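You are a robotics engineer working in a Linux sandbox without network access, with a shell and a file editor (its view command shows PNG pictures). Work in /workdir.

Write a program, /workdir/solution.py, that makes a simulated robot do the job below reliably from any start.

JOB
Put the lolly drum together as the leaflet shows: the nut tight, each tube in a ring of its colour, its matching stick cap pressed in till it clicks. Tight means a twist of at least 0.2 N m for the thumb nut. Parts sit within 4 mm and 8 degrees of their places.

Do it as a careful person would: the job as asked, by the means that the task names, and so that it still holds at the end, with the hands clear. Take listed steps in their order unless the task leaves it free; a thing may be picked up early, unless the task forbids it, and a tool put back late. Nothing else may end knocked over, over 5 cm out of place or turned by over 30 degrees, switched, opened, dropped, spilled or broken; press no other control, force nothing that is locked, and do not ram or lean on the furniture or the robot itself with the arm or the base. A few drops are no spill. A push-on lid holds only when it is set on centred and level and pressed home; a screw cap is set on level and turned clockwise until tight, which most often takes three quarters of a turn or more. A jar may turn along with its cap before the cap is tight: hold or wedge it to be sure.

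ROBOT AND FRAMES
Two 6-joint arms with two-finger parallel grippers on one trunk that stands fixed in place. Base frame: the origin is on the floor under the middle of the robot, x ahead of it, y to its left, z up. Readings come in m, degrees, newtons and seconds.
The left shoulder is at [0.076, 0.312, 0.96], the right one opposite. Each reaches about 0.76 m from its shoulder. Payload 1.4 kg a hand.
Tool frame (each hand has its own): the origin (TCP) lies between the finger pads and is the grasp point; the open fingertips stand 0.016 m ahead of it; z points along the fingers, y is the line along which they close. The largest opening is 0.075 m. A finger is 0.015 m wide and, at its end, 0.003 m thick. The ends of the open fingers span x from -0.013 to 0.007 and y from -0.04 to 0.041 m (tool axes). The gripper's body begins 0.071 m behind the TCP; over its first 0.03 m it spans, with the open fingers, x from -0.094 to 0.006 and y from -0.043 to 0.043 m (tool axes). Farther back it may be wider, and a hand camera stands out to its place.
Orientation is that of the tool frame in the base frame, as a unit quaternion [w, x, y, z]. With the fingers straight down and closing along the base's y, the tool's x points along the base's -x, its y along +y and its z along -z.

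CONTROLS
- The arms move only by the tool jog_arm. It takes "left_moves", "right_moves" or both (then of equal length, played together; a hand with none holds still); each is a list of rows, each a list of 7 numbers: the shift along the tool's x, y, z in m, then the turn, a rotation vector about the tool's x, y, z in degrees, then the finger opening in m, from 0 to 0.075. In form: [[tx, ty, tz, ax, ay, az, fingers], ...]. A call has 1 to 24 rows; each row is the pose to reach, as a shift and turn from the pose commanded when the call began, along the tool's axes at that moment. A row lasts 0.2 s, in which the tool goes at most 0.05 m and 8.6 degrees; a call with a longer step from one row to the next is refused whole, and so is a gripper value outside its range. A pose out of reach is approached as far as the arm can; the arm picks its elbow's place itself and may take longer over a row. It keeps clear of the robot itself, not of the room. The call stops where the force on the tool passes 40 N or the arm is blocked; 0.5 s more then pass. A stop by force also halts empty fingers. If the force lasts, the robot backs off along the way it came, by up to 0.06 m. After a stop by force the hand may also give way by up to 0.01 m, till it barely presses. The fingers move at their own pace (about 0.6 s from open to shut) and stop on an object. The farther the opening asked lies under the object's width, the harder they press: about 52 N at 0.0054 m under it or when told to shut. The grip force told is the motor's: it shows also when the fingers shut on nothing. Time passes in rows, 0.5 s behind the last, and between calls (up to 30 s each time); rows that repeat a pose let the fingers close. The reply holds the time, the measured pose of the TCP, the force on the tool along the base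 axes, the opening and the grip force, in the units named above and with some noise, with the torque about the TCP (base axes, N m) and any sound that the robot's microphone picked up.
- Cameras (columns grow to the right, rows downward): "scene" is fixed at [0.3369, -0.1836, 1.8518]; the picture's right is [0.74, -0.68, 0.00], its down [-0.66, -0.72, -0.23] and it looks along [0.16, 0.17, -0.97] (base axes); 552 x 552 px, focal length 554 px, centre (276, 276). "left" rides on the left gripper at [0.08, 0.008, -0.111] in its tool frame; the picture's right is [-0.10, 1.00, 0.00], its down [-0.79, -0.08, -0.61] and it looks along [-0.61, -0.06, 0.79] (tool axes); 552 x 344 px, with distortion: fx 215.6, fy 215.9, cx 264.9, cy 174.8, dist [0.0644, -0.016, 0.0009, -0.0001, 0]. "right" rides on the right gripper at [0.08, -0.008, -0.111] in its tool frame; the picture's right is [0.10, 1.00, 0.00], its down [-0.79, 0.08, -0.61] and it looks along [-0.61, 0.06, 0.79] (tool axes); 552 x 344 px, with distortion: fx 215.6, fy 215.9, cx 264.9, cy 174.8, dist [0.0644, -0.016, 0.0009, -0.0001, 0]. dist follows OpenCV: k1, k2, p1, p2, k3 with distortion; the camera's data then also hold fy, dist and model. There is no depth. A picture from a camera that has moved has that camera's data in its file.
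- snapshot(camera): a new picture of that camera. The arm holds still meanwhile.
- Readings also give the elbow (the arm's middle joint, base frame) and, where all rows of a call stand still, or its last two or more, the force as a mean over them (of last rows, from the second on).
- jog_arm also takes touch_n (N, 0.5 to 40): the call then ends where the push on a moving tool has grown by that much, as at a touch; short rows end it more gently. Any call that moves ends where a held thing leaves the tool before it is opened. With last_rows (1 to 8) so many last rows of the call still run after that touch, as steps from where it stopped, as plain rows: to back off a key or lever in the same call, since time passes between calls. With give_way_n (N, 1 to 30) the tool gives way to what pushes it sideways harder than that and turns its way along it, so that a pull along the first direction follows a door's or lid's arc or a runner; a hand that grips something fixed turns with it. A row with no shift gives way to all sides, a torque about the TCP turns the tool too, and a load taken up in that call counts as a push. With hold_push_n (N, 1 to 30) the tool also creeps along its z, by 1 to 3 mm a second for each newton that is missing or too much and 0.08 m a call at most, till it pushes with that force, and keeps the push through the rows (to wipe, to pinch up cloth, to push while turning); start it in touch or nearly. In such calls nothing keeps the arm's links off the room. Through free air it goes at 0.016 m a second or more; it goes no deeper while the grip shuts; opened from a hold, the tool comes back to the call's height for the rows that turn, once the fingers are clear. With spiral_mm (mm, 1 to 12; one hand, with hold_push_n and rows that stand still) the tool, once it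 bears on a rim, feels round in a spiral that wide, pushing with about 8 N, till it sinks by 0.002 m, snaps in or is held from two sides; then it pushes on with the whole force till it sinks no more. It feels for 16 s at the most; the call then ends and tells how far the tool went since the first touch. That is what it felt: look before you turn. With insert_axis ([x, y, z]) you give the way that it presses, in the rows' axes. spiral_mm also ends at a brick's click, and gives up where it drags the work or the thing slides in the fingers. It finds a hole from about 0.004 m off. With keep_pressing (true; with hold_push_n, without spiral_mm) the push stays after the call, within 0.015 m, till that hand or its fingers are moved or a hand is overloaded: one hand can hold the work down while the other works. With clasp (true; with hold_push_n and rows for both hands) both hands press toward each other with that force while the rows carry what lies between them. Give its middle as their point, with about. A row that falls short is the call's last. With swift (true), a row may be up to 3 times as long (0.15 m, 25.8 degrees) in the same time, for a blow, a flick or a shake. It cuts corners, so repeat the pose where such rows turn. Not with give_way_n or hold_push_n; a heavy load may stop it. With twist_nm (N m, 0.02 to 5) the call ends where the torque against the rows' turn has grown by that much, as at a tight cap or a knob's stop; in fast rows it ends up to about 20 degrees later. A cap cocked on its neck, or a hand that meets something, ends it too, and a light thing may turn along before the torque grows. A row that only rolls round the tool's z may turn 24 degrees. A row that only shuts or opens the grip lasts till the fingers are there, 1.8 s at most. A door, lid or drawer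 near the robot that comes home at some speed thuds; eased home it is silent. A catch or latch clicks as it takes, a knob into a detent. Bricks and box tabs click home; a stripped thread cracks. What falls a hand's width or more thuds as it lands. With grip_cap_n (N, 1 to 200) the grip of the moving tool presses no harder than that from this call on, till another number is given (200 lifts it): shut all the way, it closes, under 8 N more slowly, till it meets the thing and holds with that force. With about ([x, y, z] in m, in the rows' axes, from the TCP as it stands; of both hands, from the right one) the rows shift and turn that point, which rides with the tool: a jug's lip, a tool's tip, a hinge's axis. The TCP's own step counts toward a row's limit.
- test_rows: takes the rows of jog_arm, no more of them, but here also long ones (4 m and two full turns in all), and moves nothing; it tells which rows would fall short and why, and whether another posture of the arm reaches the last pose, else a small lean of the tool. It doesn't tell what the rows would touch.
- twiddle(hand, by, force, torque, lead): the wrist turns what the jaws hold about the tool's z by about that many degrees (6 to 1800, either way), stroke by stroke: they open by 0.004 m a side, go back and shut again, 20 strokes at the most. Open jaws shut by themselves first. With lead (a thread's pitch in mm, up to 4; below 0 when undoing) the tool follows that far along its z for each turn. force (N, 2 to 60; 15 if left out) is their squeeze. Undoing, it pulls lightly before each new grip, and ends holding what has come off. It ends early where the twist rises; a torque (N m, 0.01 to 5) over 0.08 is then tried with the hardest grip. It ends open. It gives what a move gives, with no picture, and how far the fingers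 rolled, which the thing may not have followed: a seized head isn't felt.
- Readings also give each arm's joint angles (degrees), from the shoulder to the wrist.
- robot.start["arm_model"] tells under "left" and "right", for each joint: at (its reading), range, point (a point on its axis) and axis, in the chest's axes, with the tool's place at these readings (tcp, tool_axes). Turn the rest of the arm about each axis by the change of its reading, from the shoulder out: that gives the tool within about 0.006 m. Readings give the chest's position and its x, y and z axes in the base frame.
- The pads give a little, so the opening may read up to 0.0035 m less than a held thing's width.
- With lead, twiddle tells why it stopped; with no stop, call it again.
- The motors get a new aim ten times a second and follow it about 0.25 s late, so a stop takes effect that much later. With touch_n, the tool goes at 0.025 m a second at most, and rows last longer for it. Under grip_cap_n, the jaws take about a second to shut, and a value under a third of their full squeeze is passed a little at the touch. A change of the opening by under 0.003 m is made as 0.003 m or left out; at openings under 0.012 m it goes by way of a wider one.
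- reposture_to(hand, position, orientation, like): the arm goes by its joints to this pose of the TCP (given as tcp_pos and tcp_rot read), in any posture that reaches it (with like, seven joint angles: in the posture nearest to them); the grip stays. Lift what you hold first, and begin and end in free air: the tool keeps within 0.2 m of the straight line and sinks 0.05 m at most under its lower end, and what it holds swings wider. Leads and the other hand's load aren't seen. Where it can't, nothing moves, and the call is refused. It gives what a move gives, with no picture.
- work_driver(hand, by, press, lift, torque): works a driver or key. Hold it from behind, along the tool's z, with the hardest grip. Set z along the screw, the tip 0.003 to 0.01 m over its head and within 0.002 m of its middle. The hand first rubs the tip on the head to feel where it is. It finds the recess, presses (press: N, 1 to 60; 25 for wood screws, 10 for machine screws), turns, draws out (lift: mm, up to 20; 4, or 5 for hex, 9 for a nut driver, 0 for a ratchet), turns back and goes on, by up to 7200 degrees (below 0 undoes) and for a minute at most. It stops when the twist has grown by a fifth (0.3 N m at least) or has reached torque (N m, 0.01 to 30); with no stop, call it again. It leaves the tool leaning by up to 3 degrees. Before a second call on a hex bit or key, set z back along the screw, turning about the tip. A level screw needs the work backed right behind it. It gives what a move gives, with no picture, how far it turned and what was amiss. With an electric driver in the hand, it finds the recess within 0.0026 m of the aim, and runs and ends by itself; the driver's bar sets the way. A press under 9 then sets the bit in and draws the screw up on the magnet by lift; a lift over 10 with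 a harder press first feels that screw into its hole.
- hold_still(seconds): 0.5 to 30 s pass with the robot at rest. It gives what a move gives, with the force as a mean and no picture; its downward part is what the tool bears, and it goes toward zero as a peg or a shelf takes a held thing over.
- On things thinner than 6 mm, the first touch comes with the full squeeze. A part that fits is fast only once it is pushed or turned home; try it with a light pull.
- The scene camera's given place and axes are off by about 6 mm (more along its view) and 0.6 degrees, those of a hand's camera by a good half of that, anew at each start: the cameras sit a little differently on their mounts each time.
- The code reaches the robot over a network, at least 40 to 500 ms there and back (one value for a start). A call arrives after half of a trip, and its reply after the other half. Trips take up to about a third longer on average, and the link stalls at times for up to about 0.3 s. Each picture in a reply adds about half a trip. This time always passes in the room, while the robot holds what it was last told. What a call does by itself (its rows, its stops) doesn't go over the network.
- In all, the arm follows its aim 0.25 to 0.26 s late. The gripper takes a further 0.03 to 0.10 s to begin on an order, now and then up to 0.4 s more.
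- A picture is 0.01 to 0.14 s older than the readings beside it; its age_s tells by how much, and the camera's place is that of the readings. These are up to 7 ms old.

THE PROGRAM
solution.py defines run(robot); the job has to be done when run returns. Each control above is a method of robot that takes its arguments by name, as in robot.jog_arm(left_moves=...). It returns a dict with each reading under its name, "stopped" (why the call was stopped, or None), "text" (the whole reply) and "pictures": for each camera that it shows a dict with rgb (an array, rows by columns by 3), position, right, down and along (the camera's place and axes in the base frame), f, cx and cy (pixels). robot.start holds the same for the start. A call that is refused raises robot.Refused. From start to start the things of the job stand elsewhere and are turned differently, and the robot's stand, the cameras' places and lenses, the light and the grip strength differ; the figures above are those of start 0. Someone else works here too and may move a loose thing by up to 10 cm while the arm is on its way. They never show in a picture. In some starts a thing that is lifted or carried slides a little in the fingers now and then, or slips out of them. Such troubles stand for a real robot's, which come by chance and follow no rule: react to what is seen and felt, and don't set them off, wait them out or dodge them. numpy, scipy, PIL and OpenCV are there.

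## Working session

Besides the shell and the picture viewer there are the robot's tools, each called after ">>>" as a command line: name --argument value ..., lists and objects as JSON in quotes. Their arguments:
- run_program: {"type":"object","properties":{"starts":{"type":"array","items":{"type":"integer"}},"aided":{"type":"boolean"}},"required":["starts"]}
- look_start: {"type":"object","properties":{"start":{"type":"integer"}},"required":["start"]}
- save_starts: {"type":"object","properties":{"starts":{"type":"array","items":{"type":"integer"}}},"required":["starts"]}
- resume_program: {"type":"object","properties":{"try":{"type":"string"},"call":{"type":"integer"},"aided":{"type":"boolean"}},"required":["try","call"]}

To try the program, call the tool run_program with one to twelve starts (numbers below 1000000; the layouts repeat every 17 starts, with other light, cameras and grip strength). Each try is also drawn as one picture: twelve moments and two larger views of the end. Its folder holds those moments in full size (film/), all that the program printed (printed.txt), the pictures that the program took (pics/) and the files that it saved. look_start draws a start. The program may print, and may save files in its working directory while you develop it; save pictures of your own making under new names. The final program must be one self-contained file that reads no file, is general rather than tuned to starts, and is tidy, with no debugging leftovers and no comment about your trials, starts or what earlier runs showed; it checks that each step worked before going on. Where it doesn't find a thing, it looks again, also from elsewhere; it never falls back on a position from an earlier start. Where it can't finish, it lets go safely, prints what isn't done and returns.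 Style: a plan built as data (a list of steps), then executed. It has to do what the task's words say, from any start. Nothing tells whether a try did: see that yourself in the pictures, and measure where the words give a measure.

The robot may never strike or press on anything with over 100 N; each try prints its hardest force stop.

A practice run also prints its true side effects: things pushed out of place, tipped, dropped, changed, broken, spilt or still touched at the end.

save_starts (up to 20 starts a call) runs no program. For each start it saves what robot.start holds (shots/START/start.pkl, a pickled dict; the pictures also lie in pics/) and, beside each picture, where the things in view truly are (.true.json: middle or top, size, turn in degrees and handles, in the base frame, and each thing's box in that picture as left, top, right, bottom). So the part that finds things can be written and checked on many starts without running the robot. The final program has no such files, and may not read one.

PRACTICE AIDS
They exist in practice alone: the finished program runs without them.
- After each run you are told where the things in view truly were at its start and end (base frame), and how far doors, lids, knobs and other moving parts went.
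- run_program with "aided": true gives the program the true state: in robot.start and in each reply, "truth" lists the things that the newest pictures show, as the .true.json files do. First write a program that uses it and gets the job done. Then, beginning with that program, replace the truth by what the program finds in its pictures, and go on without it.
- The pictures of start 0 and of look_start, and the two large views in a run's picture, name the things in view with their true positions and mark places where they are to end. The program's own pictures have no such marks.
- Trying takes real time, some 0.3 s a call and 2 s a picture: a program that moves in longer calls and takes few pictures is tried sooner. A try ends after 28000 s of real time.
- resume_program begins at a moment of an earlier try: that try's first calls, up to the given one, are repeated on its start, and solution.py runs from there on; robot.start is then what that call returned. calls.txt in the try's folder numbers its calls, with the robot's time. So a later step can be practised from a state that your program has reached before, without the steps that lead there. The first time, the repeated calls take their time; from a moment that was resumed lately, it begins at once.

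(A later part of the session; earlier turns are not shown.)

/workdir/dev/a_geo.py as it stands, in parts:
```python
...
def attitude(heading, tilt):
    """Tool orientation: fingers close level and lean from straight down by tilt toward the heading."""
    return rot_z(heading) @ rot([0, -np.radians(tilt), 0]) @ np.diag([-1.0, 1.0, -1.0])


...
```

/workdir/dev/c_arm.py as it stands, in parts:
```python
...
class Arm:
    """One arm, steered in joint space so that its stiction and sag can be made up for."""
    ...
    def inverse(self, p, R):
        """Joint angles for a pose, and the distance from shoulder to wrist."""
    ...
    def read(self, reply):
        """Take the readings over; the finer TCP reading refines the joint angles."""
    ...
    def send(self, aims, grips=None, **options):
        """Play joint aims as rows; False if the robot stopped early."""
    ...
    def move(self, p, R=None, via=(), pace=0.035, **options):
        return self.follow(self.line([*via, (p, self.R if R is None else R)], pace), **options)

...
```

View /workdir/start0/pics/000_scene.png

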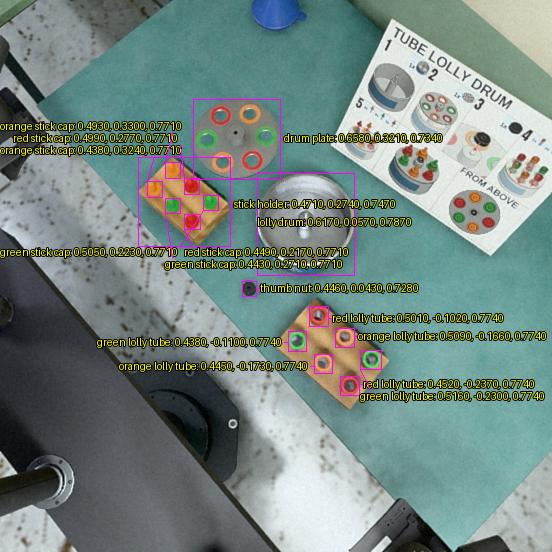

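```bash
cd /workdir && cat runs/007_start7/printed.txt | cut -c1-1200; head -30 runs/007_start7/calls.txt | cut -c1-300; ls runs/005_start0/pics | head -40; cat tmp/mont.py tmp/crop.py tmp/v1.py tmp/v2.py tmp/v3.py tmp/f1.py
```

```text
left [-0.2  0.9  1.2]>[-0.9 -0.7  0.8] 5 | [-0.9  0.9 -0.5]>[ 0.  -0.1 -0.2] 2 | [-1.4 -0.7 -0.7]>[-0.2  0.2 -0.3] 1 | [-1.2  0.3  0.1]>[-0.2  0.3 -0.6] 1 | [-0.5 -1.3  0.7]>[-0.5 -1.5 -0.3] 5 | [-1.1  1.1 -0.1]>[ 0.8 -0.8 -0.7] 5 | [0.8 0.4 5.1]>[0.9 0.4 1.8] 5 | [ 0.3  3.2 -1.2]>[1.2 0.7 1. ] 5 | [ 0.  -1.4 -0. ]>[0.7 0.8 0.6] 5 | [ 1.5 -0.7  0.6]>[ 0.8 -0.   0. ] 5 | [-2.5 -1.7 -0.4]>[ 2.4 -1.   0.5] 5 | [-1.3  0.5 -0.8]>[-0.7 -0.2 -2.1] 5 | [ 1.   2.5 -1.1]>[-0.1 -0.  -0.2] 2 | [-2.  -1.1 -3.3]>[-1.   1.4 -1.1] 5
[[-0.05, -0.14, -0.09, -0.02, 0.01, 0.02], [0.12, 0.94, 0.45, 0.23, 0.22, 0.25]]
right [-15.  -12.1 -14.4]>[ 1.7  1.7 -5. ] 5 | [4.1 0.8 5.6]>[ 0.4 -0.2 -0.4] 5 | [0.3 0.6 0.7]>[2.7 1.  4.7] 5 | [ 1.1 -0.4  2.1]>[-0.4  0.1  0.5] 4 | [-2.9 -0.4 -3. ]>[-0.4 -0.2 -0.5] 3 | [-1.9  1.  -0.1]>[-0.6  1.7  0.3] 5 | [ 2.1 -1.6  3.1]>[-0.9 -0.5  0.6] 5 | [ 3.2 -0.6 -1.4]>[ 0.1 -0.8  1.3] 5 | [-0.2  0.9  1.8]>[-0.5 -0.9  0.8] 5 | [ 0.6 -0.2  1.2]>[2.4 1.8 1.8] 5 | [0.7 1.8 1. ]>[-0.1  0.4 -1.1] 1 | [-0.7  0.9  0.4]>[ 1.7 -0.2  0.3] 5 | [ -8.2  -3.8 -11.8]>[ 5.7  4.4 12.9] 5 | [1.1 2.5 4.9]>[-0.5  0.6  0.7] 5
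[[-0.17, 0.11, -0.39, 0.26, 0.1, -0.08], [0.13, 0.85, 0.3, 0.28, 0.27, 0.25]]
20 [0, 0, -5] [546.5 520.7 741.3] [-0.3  0.8 -0. ] [-0.4  0.   7.4] None
20 [0, 0, -15] [545.4 520.  738.2] [-0.   0.7  0. ] [ 1.4  0.7 17.4] None
20 [0, 0, -25] [539.1 518.3 730.2] [-0.3  1.4  0. ] [-3.5 -1.3 27.3] None
20 [6, 0, -25] [545.  517.1 734.6] [-0.1  0.4 -0.3] [-7.7 -1.4 28. ] None
20 [-6, 0, -25] [545.9 521.  741.6] [ 0.5 -1.2  0.1] [-3.6 -2.   7.3] stopped in row 6 (left hand): the arm was blocked (hand on something outside); the commanded pose is now the measured one
20 [0, 6, -25] [537.  523.1 728.5] [0.7 0.4 0.5] [ 0.5 -6.1 29.7] None
20 [0, -6, -25] [545.5 521.2 742. ] [ 0.6 -1.8  0. ] [-3.3 -2.1  7.4] stopped in row 4 (left hand): the arm was blocked (hand on something outside); the commanded pose is now the measured one
20 [0, 0, -3] [545.2 521.5 740.8] [ 0.5 -1.7  0.1] [-1.9 -0.9 10.9] None
55 [0, 0, -5] [541.  515.6 739.9] [-0.6  2.2 -0.5] [1.  1.3 9.6] None
55 [0, 0, -15] [539.2 514.9 737.1] [-0.6  2.1 -0.6] [-2.8 -1.  18.3] None
55 [0, 0, -25] [534.6 513.2 730.7] [-0.8  2.6 -0.6] [ 0.8  0.2 28.1] None
55 [6, 0, -25] [538.2 511.8 733.4] [-0.6  1.5 -0.8] [-4.2 -0.8 29.3] None
55 [-6, 0, -25] [539.7 517.  741.2] [ 0.8  0.  -0.4] [-2.2 -1.8  8. ] stopped in row 6 (left hand): the arm was blocked (hand on something outside); the commanded pose is now the measured one
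55 [0, 6, -25] [533.2 519.3 734.1] [ 0.6  0.4 -0.3] [ 2.  -4.9 27.2] None
55 [0, -6, -25] [531.8 509.8 727.3] [-0.7 -0.1 -1.2] [-1.2  2.7 27.8] None
55 [0, 0, -3] [539.6 514.5 740.7] [ 0.5 -2.3 -1.1] [-0.3 -0.2  9.3] None
1 3.0 s jog_arm
2 5.8 s jog_arm
3 6.7 s jog_arm
4 7.7 s jog_arm
5 8.7 s jog_arm
6 9.7 s jog_arm
7 10.6 s jog_arm
8 11.6 s jog_arm
9 12.6 s jog_arm
10 13.6 s jog_arm
11 14.5 s jog_arm
12 15.5 s jog_arm
13 16.5 s jog_arm
14 17.6 s jog_arm
15 18.6 s jog_arm
16 19.6 s jog_arm
17 20.5 s jog_arm
18 21.5 s jog_arm
19 22.5 s jog_arm
20 23.5 s jog_arm
21 24.4 s jog_arm
22 25.4 s jog_arm
23 26.4 s jog_arm
24 27.4 s jog_arm
25 28.3 s jog_arm
26 29.3 s jog_arm
27 30.3 s jog_arm
28 31.2 s jog_arm
29 32.2 s jog_arm
30 33.2 s jog_arm
000_left.json
000_left.png
000_right.json
000_right.png
000_scene.json
000_scene.png
003_left.json
003_left.png
006_left.json
006_left.png
008_left.json
008_left.png
010_left.json
010_left.png
013_left.json
013_left.png
016_left.json
016_left.png
019_left.json
019_left.png
021_left.json
021_left.png
023_left.json
023_left.png
025_left.json
025_left.png
028_left.json
028_left.png
031_left.json
031_left.png
034_left.json
034_left.png
036_left.json
036_left.png
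038_left.json
038_left.png
042_left.json
042_left.png
044_left.json
044_left.png
import sys,cv2,numpy as np,glob
def mont(ims,cols,out,scale=1):
    h=max(i.shape[0] for i in ims);w=max(i.shape[1] for i in ims)
    rows=(len(ims)+cols-1)//cols
    M=np.zeros((rows*h,cols*w,3),'u1')
    for k,i in enumerate(ims): M[k//cols*h:k//cols*h+i.shape[0],k%cols*w:k%cols*w+i.shape[1]]=i
    if scale!=1: M=cv2.resize(M,None,fx=scale,fy=scale,interpolation=cv2.INTER_CUBIC if scale>1 else cv2.INTER_AREA)
    cv2.imwrite(out,M)
if __name__=='__main__':
    ims=[]
    for f in sys.argv[3:]:
        i=cv2.imread(f);cv2.putText(i,f.split('/')[-1][:-4],(4,14),0,0.5,(0,255,255),1);ims.append(i)
    mont(ims,int(sys.argv[1]),'/workdir/tmp/a.png',float(sys.argv[2]))
import sys,cv2
sys.path.insert(0,'/workdir/tmp')
from mont import mont
# args: cols size  file:cx:cy:half ...
ims=[]
S=int(sys.argv[2])
for a in sys.argv[3:]:
    f,x,y,h=a.split(':');x,y,h=int(x),int(y),int(h)
    i=cv2.imread(f);i=cv2.copyMakeBorder(i,h,h,h,h,0)[y:y+2*h,x:x+2*h]
    i=cv2.resize(i,(S,S),interpolation=cv2.INTER_CUBIC)[::-1,::-1].copy() if 'scene' not in f else cv2.resize(i,(S,S),interpolation=cv2.INTER_CUBIC)
    cv2.putText(i,f.split('/')[-1][:-4],(4,14),0,0.5,(0,255,255),1);ims.append(i)
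mont(ims,int(sys.argv[1]),'/workdir/tmp/a.png')
import sys;sys.path[:0]=['/workdir/dev']
from dbg import *
from vis import *
def plate(P,ro,ri,t,hub,R,top,bore):
    L=[(0,0,R,t-1e-5,t,'steel'),(0,0,hub,t,top,'hub'),(0,0,bore,top,top+1e-4,'bore')]
    for k in range(6):
        a=np.radians(60*k);x,y=P*np.cos(a),P*np.sin(a)
        L+=[(x,y,ro,t,t+1e-4,COLOURS[k%3]),(x,y,ri,t,t+2e-4,'hole')]
    return L
dims=dict(P=0.067,ro=0.023,ri=0.015,t=0.004,hub=0.018,R=0.097,top=0.028,bore=0.0035)
items=[];tr=[]
for run in ('005_start0','005_start10'):
    log=pickle.load(open(f'runs/{run}/log.pkl','rb'))
    for k in range(5,11):
        r=log[k];v=View(r['pictures']['left']);T=[x for x in r['truth'] if 'plate' in x['name']][0]
        b=Body(plate(**dims),[*T['centre'][:2],0.72],rot_z(T['yaw']));tr.append((b.p.copy(),b.R,r['read']))
        fit(v,b,slide=30,reaches=(10,8,6));items.append((v,b))
calib(plate,dims,['P','ro','ri','hub','top','bore'],items,fit)
ims=[]
for (v,b),(p0,R0,rd) in zip(items,tr):
    dR=b.R@R0.T;tcp=np.array(rd['left_tcp_pos']);true_tcp=p0+dR.T@(tcp-b.p)
    print(((b.p-p0)*1e3).round(1),np.degrees(Rotation.from_matrix(dR.T).as_rotvec()).round(1),'tcp err',((true_tcp-tcp)*1e3).round(1),'sup %.2f err %.2f'%(b.support,b.error),b.seen)
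    ims.append(draw(v,[b],2,(540,300)))
mont(ims[1:4]+ims[6:9],3,'tmp/a.png')
import sys;sys.path[:0]=['/workdir/dev']
from dbg import *
from vis import *
TC=['red','orange','green','green','orange','red']
def tubes(px,py,rc,zc,rb,bore,top,zh):
    L=[]
    for k in range(6):
        x,y=(k%3-1)*px,(0.5-k//3)*py
        L+=[(x,y,rc,zc,top,TC[k]),(x,y,rb,zh,zc,'tube'),(x,y,bore,top,top+1e-4,'bore')]
    return L
CC=['orange','red','green','orange','green','red']
def caps(px,py,rf,z0,z1,rh,top):
    L=[]
    for k in range(6):
        x,y=(k%3-1)*px,(0.5-k//3)*py
        L+=[(x,y,rf,z0,z1,CC[k]),(x,y,rh,z1,top,CC[k])]
    return L
def drum(R,Ri,H,rp,zp,rs,zs,top,lip):
    return [(0,0,R,H-lip,H,'shiny'),(0,0,Ri,H,H+1e-4,'inside'),(0,0,rp,H+2e-4,zp,'post'),(0,0,rs,zs,top,'stud')]
def nut(r,h,bore): return [(0,0,r,0,h,'dark')]
cfg={'tubes':(tubes,dict(px=.064,py=.064,rc=.016,zc=.078,rb=.012,bore=.010,top=.1,zh=.04),['rc','zc','rb','bore','zh'],range(17,22),'lolly tube'),
'caps':(caps,dict(px=.054,py=.056,rf=.0155,z0=.061,z1=.065,rh=.006,top=.093),['rf','z0','z1','rh'],range(0,5),'stick cap'),
'drum':(drum,dict(R=.095,Ri=.088,H=.095,rp=.014,zp=.096,rs=.003,zs=.12,top=.134,lip=.004),['Ri','H','rs','lip'],[11,12,13,14,22,23,24],'lolly drum'),
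'nut':(nut,dict(r=.015,h=.012,bore=.003),['h'],[15,16],'nut')}
ims=[];out=[]
for name in sys.argv[1:]:
    make,dims,free,idx,key=cfg[name];items=[];tr=[]
    for run in ('005_start0','005_start10'):
        log=pickle.load(open(f'runs/{run}/log.pkl','rb'))
        for k in idx:
            r=log[k];side=r['cmd'][0];v=View(r['pictures'][side]);T=[x for x in pickle.load(open('shots/%s/start.pkl'%run[9:],'rb')).get('truth',__import__('json').load(open('shots/%s/pics/000_scene.true.json'%run[9:]))['things']) if key in x['name']]
            b=Body(make(**dims),[*np.mean([t['centre'][:2] for t in T],0),0.72],rot_z(T[0]['yaw']));tr.append((b.p.copy(),b.R,r['read'],side))
            fit(v,b,slide=30,reaches=(10,8,6),tilt=5 if name!='nut' else 2);items.append((v,b))
    calib(make,dims,free,items,fit,tilt=5 if name!='nut' else 2)
    for j,((v,b),(p0,R0,rd,side)) in enumerate(zip(items,tr)):
        dR=b.R@R0.T;tcp=np.array(rd[side+'_tcp_pos']);true_tcp=p0+dR.T@(tcp-b.p)
        print(side[0],np.degrees(Rotation.from_matrix(dR.T).as_rotvec()).round(1),'tcp err',((true_tcp-tcp)*1e3).round(1),'sup %.2f err %.2f'%(b.support,b.error),b.seen)
        if j in(1,2,len(items)-3): ims.append(draw(v,[b],2,(540,300)))
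mont(ims,3,'tmp/a.png')
import sys;sys.path[:0]=['/workdir/dev']
from dbg import *
from vis import *
import json
def drum(R,Ri,H,rp,zp,rs,zs,top,lip):
    return [(0,0,R,H-lip,H,'shiny'),(0,0,Ri,H,H+1e-4,'inside'),(0,0,rp,zp-1e-4,zp,'shiny'),(0,0,rs,zs,top,'stud')]
def make(**d):
    L=drum(**d);L[2]=L[2][:3]+(max(d['zp'],d['H']+3e-4)-1e-4,max(d['zp'],d['H']+3e-4),'shiny');return L
dims=dict(R=.095,Ri=.089,H=.093,rp=.014,zp=.094,rs=.003,zs=.121,top=.134,lip=.003)
items=[];tr=[]
err={('005_start0','left'):([1.6,3,-.8],[0,-2,-9]),('005_start0','right'):([-1.8,2.3,0],[1,-2,-9]),('005_start10','left'):([.3,-.5,0],[0,-1,3]),('005_start10','right'):([-1.7,2.5,-1.2],[0,-3,-5])}
for run in ('005_start0','005_start10'):
    log=pickle.load(open(f'runs/{run}/log.pkl','rb'))
    T=json.load(open('shots/%s/pics/000_scene.true.json'%run[9:]))['things'][0]
    for k in [11,12,13,14,22,23,24]:
        r=log[k];side=r['cmd'][0];v=View(r['pictures'][side]);tcp=np.array(r['read'][side+'_tcp_pos'])
        w,t=err[run,side];dR=rot(np.radians(w));v.p=tcp+dR@(v.p-tcp)+np.array(t)/1e3;v.R=dR@v.R
        b=Body(make(**dims),[*T['centre'][:2],0.72],rot_z(T['yaw']));tr.append((b.p.copy(),b.R))
        fit(v,b,slide=10,reaches=(6,4),tilt=1,yaw=0.01);items.append((v,b))
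calib(make,dims,['Ri','rp','rs','lip','zs','H'],items,fit,tilt=1,rounds=((4,3),(3,3),(3,2.5),(2.5,2),(2,2)),yaw=0.01)
ims=[]
for j,((v,b),(p0,R0)) in enumerate(zip(items,tr)):
    print(np.degrees(Rotation.from_matrix(b.R@R0.T).as_rotvec()).round(1),((b.at([0,0,.093])-p0-[0,0,.093])*1e3).round(1),'sup %.2f err %.2f'%(b.support,b.error),b.seen)
    if j in(0,4,7,8,11,12): ims.append(draw(v,[b],2,(540,300)))
def unwrap(v,b,r=0.093):
    a,z=np.meshgrid(np.radians(np.arange(-180,0,1/3)),np.arange(0.1,0,-0.0005))
    P=b.at(np.stack([r*np.cos(a),r*np.sin(a),z],-1));im=v.sample(v.rgb,v.project(P))[:,:,::-1].astype('u1').copy()
    for k in range(0,540,30): cv2.line(im,(k,0),(k,8),(0,255,255))
    for k in range(0,200,20): cv2.line(im,(0,k),(8,k),(0,255,255))
    return im
def topv(v,b,z):
    x,y=np.meshgrid(np.arange(-.0225,.0225,.00025),np.arange(.0225,-.0225,-.00025))
    im=v.sample(v.rgb,v.project(b.at(np.stack([x,y,x*0+z],-1))))[:,:,::-1].astype('u1').copy()
    for k in range(10,180,20): cv2.line(im,(k,0),(k,6),(0,255,255));cv2.line(im,(0,k),(6,k),(0,255,255))
    return im
ims+=[unwrap(*items[j]) for j in(0,4,11)]
ims+=[np.hstack([topv(*items[j],z) for z in(dims['H'],dims['H']+.008,dims['H']+.011)]) for j in(1,8,10)]
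mont(ims,3,'tmp/a.png')
pickle.dump(items,open('tmp/drumitems.pkl','wb'))
import sys;sys.path[:0]=['/workdir/dev']
from dbg import *
from vis import *
from scipy.optimize import least_squares
def toolview(pic,side):
    v=View(pic);sg=1 if side=='left' else -1
    v.p=np.array([0.0808,0.0077*sg,-0.1112]);M=np.array([[-0.0975*sg,0.995,0],[-0.7875,-0.0775*sg,-0.6115],[-0.6088,-0.0595*sg,0.7912]]).T
    u,_,vt=np.linalg.svd(M);v.R=u@vt
    return v
log=pickle.load(open(f'runs/005_start10/log.pkl','rb'))
v=toolview(log[6]['pictures']['left'],'left')
val=cv2.resize(v.maps['bright'],None,fx=4,fy=4,interpolation=cv2.INTER_CUBIC)
m=(val<0.24).astype('u1');m[:4*138]=0;m[:,:4*120]=0;m[:,4*410:]=0;cv2.imwrite('tmp/a.png',np.hstack([m[::4,::4]*255,(v.maps['bright']*255).astype('u1')]))
cs,_=cv2.findContours(m,cv2.RETR_EXTERNAL,cv2.CHAIN_APPROX_NONE);c=max(cs,key=len)[:,0]
c=(c+.5)/4-.5
tips=[]
for sg in(-1,1):
    cc=c[((c[:,0]-265)*sg>0)&(c[:,1]<215)&(abs(c[:,0]-265)<150)];top=cc[cc[:,1]<cc[:,1].min()+.3].mean(0);tips.append(top)
print(tips)
r=least_squares(lambda d:(v.project(np.array([[.003,-.0387,.0155],[.003,.0387,.0155]])-d)-tips).ravel(),np.zeros(3));print(r.x,r.fun)
v.p=v.p+r.x
for sg,top in zip((-1,1),tips):
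    cc=c[((c[:,0]-265)*sg>0)&(c[:,1]<215)&(abs(c[:,0]-265)<150)]
    for dv in(0.6,2,4,7,11,16,22,30,40,50):
        row=cc[abs(cc[:,1]-top[1]-dv)<0.2];a=row[np.argmin(row[:,0]*sg)];b=row[np.argmax(row[:,0]*sg)]
        d=v.rays(a);A=v.p+d*(sg*.0375-v.p[1])/d[1]
        d=v.rays(b);B=v.p+d*(0.006-v.p[0])/d[0]
        print(sg,dv,(A*1e3).round(1),(B*1e3).round(1))
```

```bash
cd /workdir && cat shots/0/pics/*scene*.true.json | head -c 6000; ls shots/0 shots/0/pics; cat dev/base0.py
```

```text
{"time_s": 0.0, "things": [{"name": "lolly drum", "centre": [0.617, 0.057, 0.787], "size": [0.19, 0.19, 0.134], "yaw": -85.0, "tilt": 0, "foot_top_z": [0.72, 0.854], "box": [257, 173, 354, 275]}, {"name": "drum plate", "centre": [0.658, 0.321, 0.734], "size": [0.194, 0.194, 0.028], "yaw": -99.0, "tilt": 0, "foot_top_z": [0.72, 0.748], "box": [193, 99, 280, 179]}, {"name": "red lolly tube", "centre": [0.501, -0.102, 0.774], "size": [0.034, 0.032, 0.092], "yaw": -83.0, "tilt": 0, "foot_top_z": [0.728, 0.82], "box": [309, 306, 328, 326]}, {"name": "green lolly tube", "centre": [0.438, -0.11, 0.774], "size": [0.034, 0.032, 0.092], "yaw": -83.0, "tilt": 0, "foot_top_z": [0.728, 0.82], "box": [288, 331, 306, 351]}, {"name": "orange lolly tube", "centre": [0.509, -0.166, 0.774], "size": [0.034, 0.032, 0.092], "yaw": -83.0, "tilt": 0, "foot_top_z": [0.728, 0.82], "box": [335, 328, 354, 347]}, {"name": "red lolly tube", "centre": [0.452, -0.237, 0.774], "size": [0.034, 0.032, 0.092], "yaw": -83.0, "tilt": 0, "foot_top_z": [0.728, 0.82], "box": [340, 376, 359, 395]}, {"name": "green lolly tube", "centre": [0.516, -0.23, 0.774], "size": [0.034, 0.032, 0.092], "yaw": -83.0, "tilt": 0, "foot_top_z": [0.728, 0.82], "box": [360, 350, 381, 369]}, {"name": "orange lolly tube", "centre": [0.445, -0.173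, 0.774], "size": [0.034, 0.032, 0.092], "yaw": -83.0, "tilt": 0, "foot_top_z": [0.728, 0.82], "box": [314, 354, 332, 373]}, {"name": "thumb nut", "centre": [0.446, 0.043, 0.728], "size": [0.03, 0.03, 0.016], "yaw": -113.0, "tilt": 0, "foot_top_z": [0.72, 0.736], "box": [242, 281, 256, 296]}, {"name": "red stick cap", "centre": [0.449, 0.217, 0.771], "size": [0.031, 0.031, 0.083], "yaw": -84.0, "tilt": 0, "foot_top_z": [0.73, 0.813], "box": [184, 214, 200, 229]}, {"name": "green stick cap", "centre": [0.505, 0.223, 0.771], "size": [0.031, 0.031, 0.083], "yaw": -84.0, "tilt": 0, "foot_top_z": [0.73, 0.813], "box": [203, 195, 218, 210]}, {"name": "orange stick cap", "centre": [0.438, 0.324, 0.771], "size": [0.031, 0.031, 0.083], "yaw": -84.0, "tilt": 0, "foot_top_z": [0.73, 0.813], "box": [147, 181, 162, 197]}, {"name": "red stick cap", "centre": [0.499, 0.277, 0.771], "size": [0.031, 0.031, 0.083], "yaw": -84.0, "tilt": 0, "foot_top_z": [0.73, 0.813], "box": [184, 178, 199, 194]}, {"name": "green stick cap", "centre": [0.443, 0.271, 0.771], "size": [0.031, 0.031, 0.083], "yaw": -84.0, "tilt": 0, "foot_top_z": [0.73, 0.813], "box": [165, 198, 180, 213]}, {"name": "orange stick cap", "centre": [0.493, 0.33, 0.771], "size": [0.031, 0.031, 0.083], "yaw": -84.0, "tilt": 0, "foot_top_z": [0.73, 0.813], "box": [165, 162, 180, 178]}, {"name": "stick holder", "centre": [0.471, 0.274, 0.747], "size": [0.16, 0.104, 0.055], "yaw": -84.0, "tilt": 0, "foot_top_z": [0.72, 0.775], "box": [138, 157, 230, 246]}]}shots/0:
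pics
start.pkl

shots/0/pics:
000_left.json
000_left.png
000_left.true.json
000_right.json
000_right.png
000_right.true.json
000_scene.json
000_scene.png
000_scene.true.json
import numpy as np, cv2, pickle
from scipy.spatial.transform import Rotation as Rot
np.set_printoptions(precision=4,suppress=True,linewidth=200)
def ori(az,tilt):
    R0=np.array([[-1,0,0],[0,1,0],[0,0,-1.]]).T
    return Rot.from_euler('z',az,degrees=True).as_matrix()@Rot.from_euler('y',-tilt,degrees=True).as_matrix()@R0
def q2R(q): return Rot.from_quat([q[1],q[2],q[3],q[0]]).as_matrix()
LOG=[];VERB=False
class Arm:
    def __init__(s,robot,side):
        s.robot=robot;s.side=side;s.r=robot.start
        s.p,s.R=s.meas();s.g=min(0.075,s.r[side+'_opening'])
    def meas(s): return np.array(s.r[s.side+'_tcp_pos']),q2R(s.r[s.side+'_tcp_rot'])
    def go(s,p=None,R=None,g=None,step=0.04,rstep=7,hold=0,verbose=False,**kw):
        p=s.p if p is None else np.array(p,float);R=s.R if R is None else R;g=s.g if g is None else g
        p0,R0=s.p,s.R
        rv=Rot.from_matrix(R0.T@R).as_rotvec();d=p-p0
        n=int(max(1,np.ceil(np.linalg.norm(d)/step),np.ceil(np.degrees(np.linalg.norm(rv))/rstep)))
        poses=[(p0+d*k/n,R0@Rot.from_rotvec(rv*k/n).as_matrix()) for k in range(1,n+1)]+[(p,R)]*hold
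        while poses:
            part,poses=poses[:24],poses[24:]
            rows=[list(map(float,[*(s.R.T@(a-s.p)),*np.degrees(Rot.from_matrix(s.R.T@b).as_rotvec()),g])) for a,b in part]
            s.r=s.robot.jog_arm(**{s.side+'_moves':rows},**kw);s.p,s.R=part[-1];s.g=g
            mp,mR=s.meas()
            if VERB: print(s.side,'t',s.r['t'],'cmd',s.p,'err mm',((mp-s.p)*1000).round(1),'deg',np.degrees(Rot.from_matrix(mR@s.R.T).as_rotvec()).round(1),'F',s.r[s.side+'_contact_force'],'T',s.r[s.side+'_wrist_torque'],'open',s.r[s.side+'_opening'],s.r['stopped'])
            if verbose: print(s.r['text'],list(s.r.keys()),list(s.r.get('pictures',{}).keys()))
            if s.r['stopped']: s.p,s.R=mp,mR;break
        return s.r
    def snap(s,cam=None,tag=''):
        r=s.robot.snapshot(camera=cam or s.side);r=dict(r);r['tag']=tag;r['cmd']=(s.side,s.p,s.R);r['read']={k:v for k,v in s.r.items() if k not in('pictures','truth','text')};LOG.append(r)
        pickle.dump(LOG,open('log.pkl','wb'))
        return r
```

```bash
cd /workdir && ls runs/005_start0/pics/*.png | tr '\n' ' '; P=runs/005_start0/pics; python3 tmp/mont.py 3 1 $P/006_left.png $P/019_left.png $P/031_left.png $P/034_left.png $P/042_left.png $(ls $P/*_right.png | sed -n '3p;4p;7p;8p')
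```

```text
runs/005_start0/pics/000_left.png runs/005_start0/pics/000_right.png runs/005_start0/pics/000_scene.png runs/005_start0/pics/003_left.png runs/005_start0/pics/006_left.png runs/005_start0/pics/008_left.png runs/005_start0/pics/010_left.png runs/005_start0/pics/013_left.png runs/005_start0/pics/016_left.png runs/005_start0/pics/019_left.png runs/005_start0/pics/021_left.png runs/005_start0/pics/023_left.png runs/005_start0/pics/025_left.png runs/005_start0/pics/028_left.png runs/005_start0/pics/031_left.png runs/005_start0/pics/034_left.png runs/005_start0/pics/036_left.png runs/005_start0/pics/038_left.png runs/005_start0/pics/042_left.png runs/005_start0/pics/044_left.png runs/005_start0/pics/050_right.png runs/005_start0/pics/052_right.png runs/005_start0/pics/055_right.png runs/005_start0/pics/057_right.png runs/005_start0/pics/060_right.png runs/005_start0/pics/063_right.png runs/005_start0/pics/065_right.png runs/005_start0/pics/068_right.png runs/005_start0/pics/071_right.png runs/005_start0/pics/074_right.png runs/005_start0/pics/076_right.png runs/005_start0/pics/078_right.png runs/005_start0/pics/081_right.png 
```

View /workdir/tmp/a.png

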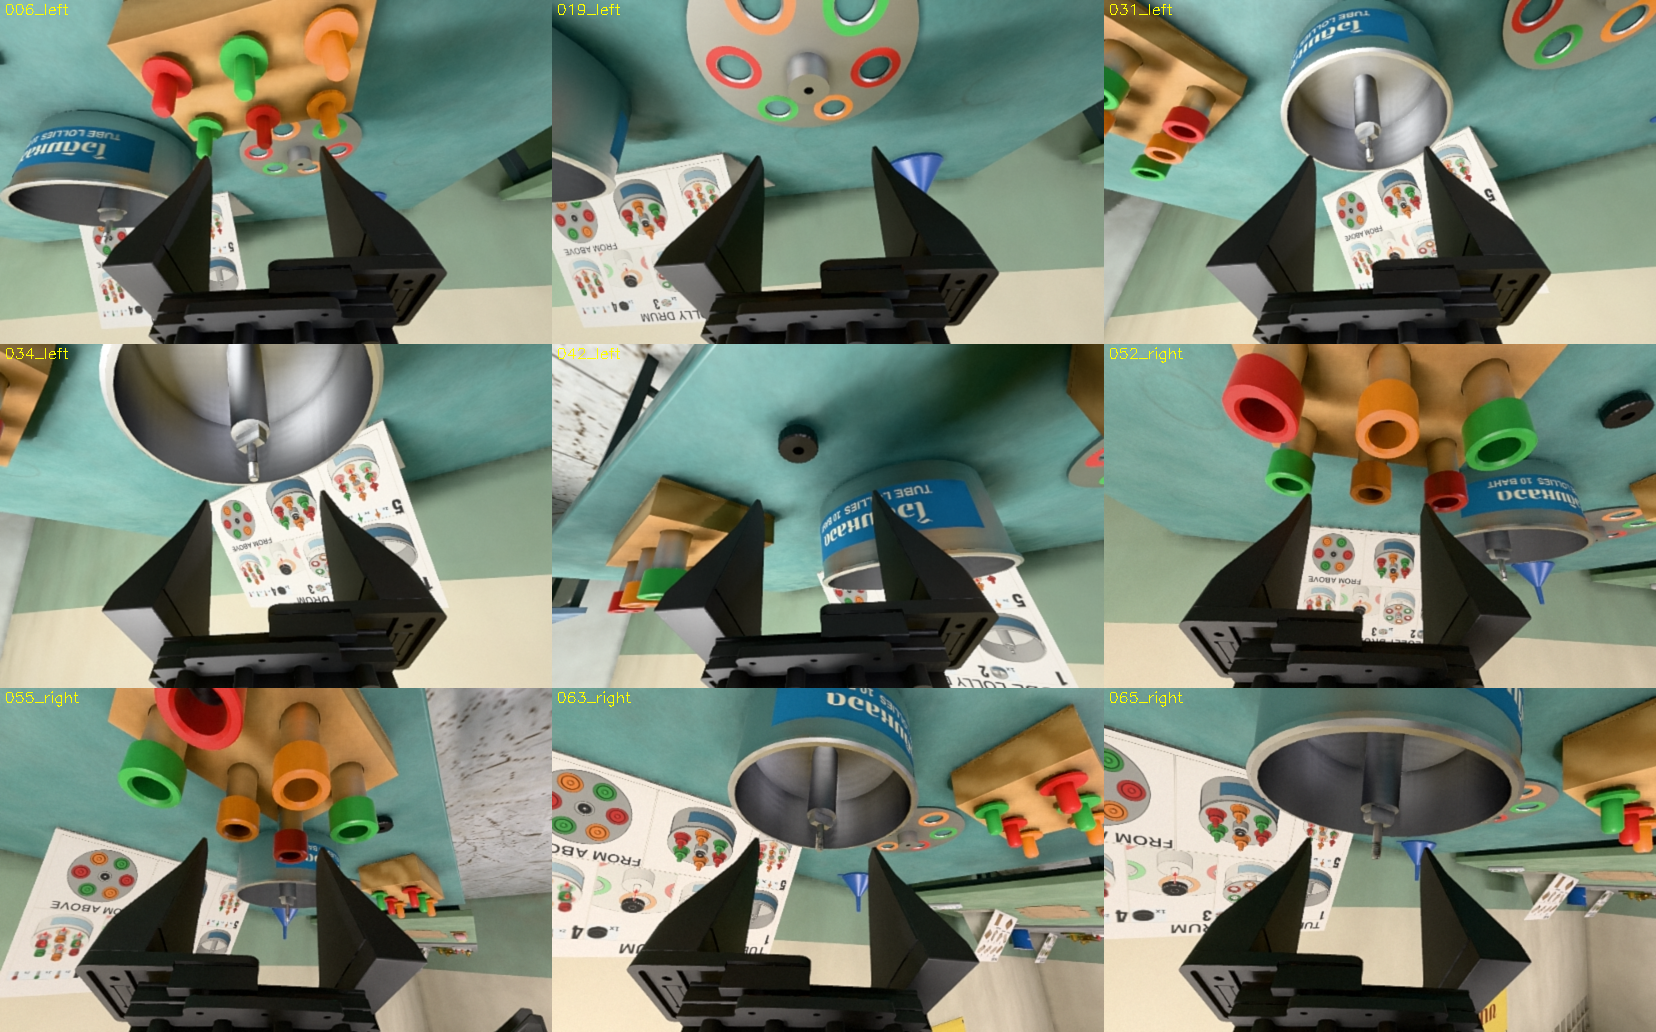

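```bash
cd /workdir && cat > dev/e6.py <<'EOF'
def run(robot):
    import pickle
    rng=np.random.default_rng(0);log=[]
    A=Arm(robot,'left');R=attitude(-30,34);c=np.array([0.48,0.05,0.93])
    A.move([0.4,0.25,0.97],attitude(-30,20));A.move(c,R)
    def st(d,rows=1,tag=''):
        A.send([A.aim+np.radians(d)]*rows);log.append((tag,A.reply['t'],A.aim.copy(),A.q.copy(),A.force.copy(),A.reply['left_joint angles'],A.reply['stopped']))
    z=np.zeros(6);s=np.array([.1,.25,.2,.15,.12,.1])
    for k in range(3): st(z,tag='hold')
    for sg in(1,-1,1):
        for k in range(14): st(sg*s,tag='ramp')
        for k in range(3): st(z,rows=3,tag='hold')
    for m in(2,4,8,16,-2,-4,-8,-16,8,-8,8,-8):
        st(m*s,tag='step');st(z,tag='hold');st(z,tag='hold')
    for amp in(6,10):
        for rep in range(2):
            base=A.aim.copy()
            A.send([base+np.radians(s*amp*(-1)**k*(1-k/12)) for k in range(12)]+[base]);st(z,tag='dither')
            st(s*(3 if rep else -3),tag='step')
    pickle.dump(log,open('id.pkl','wb'))
EOF
cat dev/a_geo.py dev/c_arm.py dev/e6.py > solution.py
cat > tmp/t.py <<'EOF'
import pickle,numpy as np
exec(open('dev/a_geo.py').read());exec(open('dev/c_arm.py').read())
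st=pickle.load(open('shots/7/start.pkl','rb'))
rb=type('R',(),{'start':st})()
print(st['arm_model']['left']['range'])
for side,c,h in(('left',[0.52,0.05,0.93],-30),('right',[0.53,0.03,0.93],35)):
    A=Arm(rb,side);q,l=A.inverse(np.array(c),attitude(h,34));print(np.degrees(q).round(1),l)
EOF
python3 tmp/t.py
```

```text
[[-148.0, 173.0], [-88.0, 118.0], [0.0, 0.0], [2.0, 175.0], [-88.0, 88.0], [2.0, 178.0], [-118.0, 118.0]]
[-28.3  35.8  72.6  37.6  -0.9   1.4] 0.44966667758540463
[35.1 51.2 46.  48.7 -0.   0.1] 0.49589592286100403
```

>>> run_program --starts '[7]' --aided true

```text
start 7: the program ran to its end; ended at 101 s after 104 calls; force stops 0; side effects: none; picture: runs/008_start7/film.png
truly, at the start (base frame, m): lolly drum middle [0.589, 0.055, 0.787], turned -84.0 degrees; drum plate middle [0.664, 0.293, 0.734], turned -89.0 degrees; red lolly tube middle [0.531, -0.14, 0.774], turned -71.0 degrees; green lolly tube middle [0.471, -0.16, 0.774], turned -71.0 degrees; orange lolly tube middle [0.552, -0.2, 0.774], turned -71.0 degrees; red lolly tube middle [0.512, -0.281, 0.774], turned -71.0 degrees; green lolly tube middle [0.572, -0.261, 0.774], turned -71.0 degrees; orange lolly tube middle [0.491, -0.221, 0.774], turned -71.0 degrees; thumb nut middle [0.424, 0.028, 0.728], turned -70.0 degrees; red stick cap middle [0.441, 0.219, 0.771], turned -100.0 degrees; green stick cap middle [0.496, 0.21, 0.771], turned -100.0 degrees; orange stick cap middle [0.46, 0.326, 0.771], turned -100.0 degrees; red stick cap middle [0.506, 0.263, 0.771], turned -100.0 degrees; green stick cap middle [0.45, 0.273, 0.771], turned -100.0 degrees; orange stick cap middle [0.515, 0.316, 0.771], turned -100.0 degrees; stick holder middle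 [0.478, 0.268, 0.747], turned -100.0 degrees
truly, at the end (base frame, m): lolly drum middle [0.589, 0.055, 0.787], turned -84.0 degrees; drum plate middle [0.664, 0.293, 0.734], turned -89.0 degrees; red lolly tube middle [0.531, -0.14, 0.774], turned -71.0 degrees; green lolly tube middle [0.471, -0.16, 0.774], turned -71.0 degrees; orange lolly tube middle [0.552, -0.2, 0.774], turned -71.0 degrees; red lolly tube middle [0.512, -0.281, 0.774], turned -71.0 degrees; green lolly tube middle [0.572, -0.261, 0.774], turned -71.0 degrees; orange lolly tube middle [0.491, -0.221, 0.774], turned -71.0 degrees; thumb nut middle [0.424, 0.028, 0.728], turned -70.0 degrees; red stick cap middle [0.441, 0.219, 0.771], turned -100.0 degrees; green stick cap middle [0.496, 0.21, 0.771], turned -100.0 degrees; orange stick cap middle [0.46, 0.326, 0.771], turned -100.0 degrees; red stick cap middle [0.506, 0.263, 0.771], turned -100.0 degrees; green stick cap middle [0.45, 0.273, 0.771], turned -100.0 degrees; orange stick cap middle [0.515, 0.316, 0.771], turned -100.0 degrees; stick holder middle [0.478, 0.268, 0.747], turned -100.0 degrees
```

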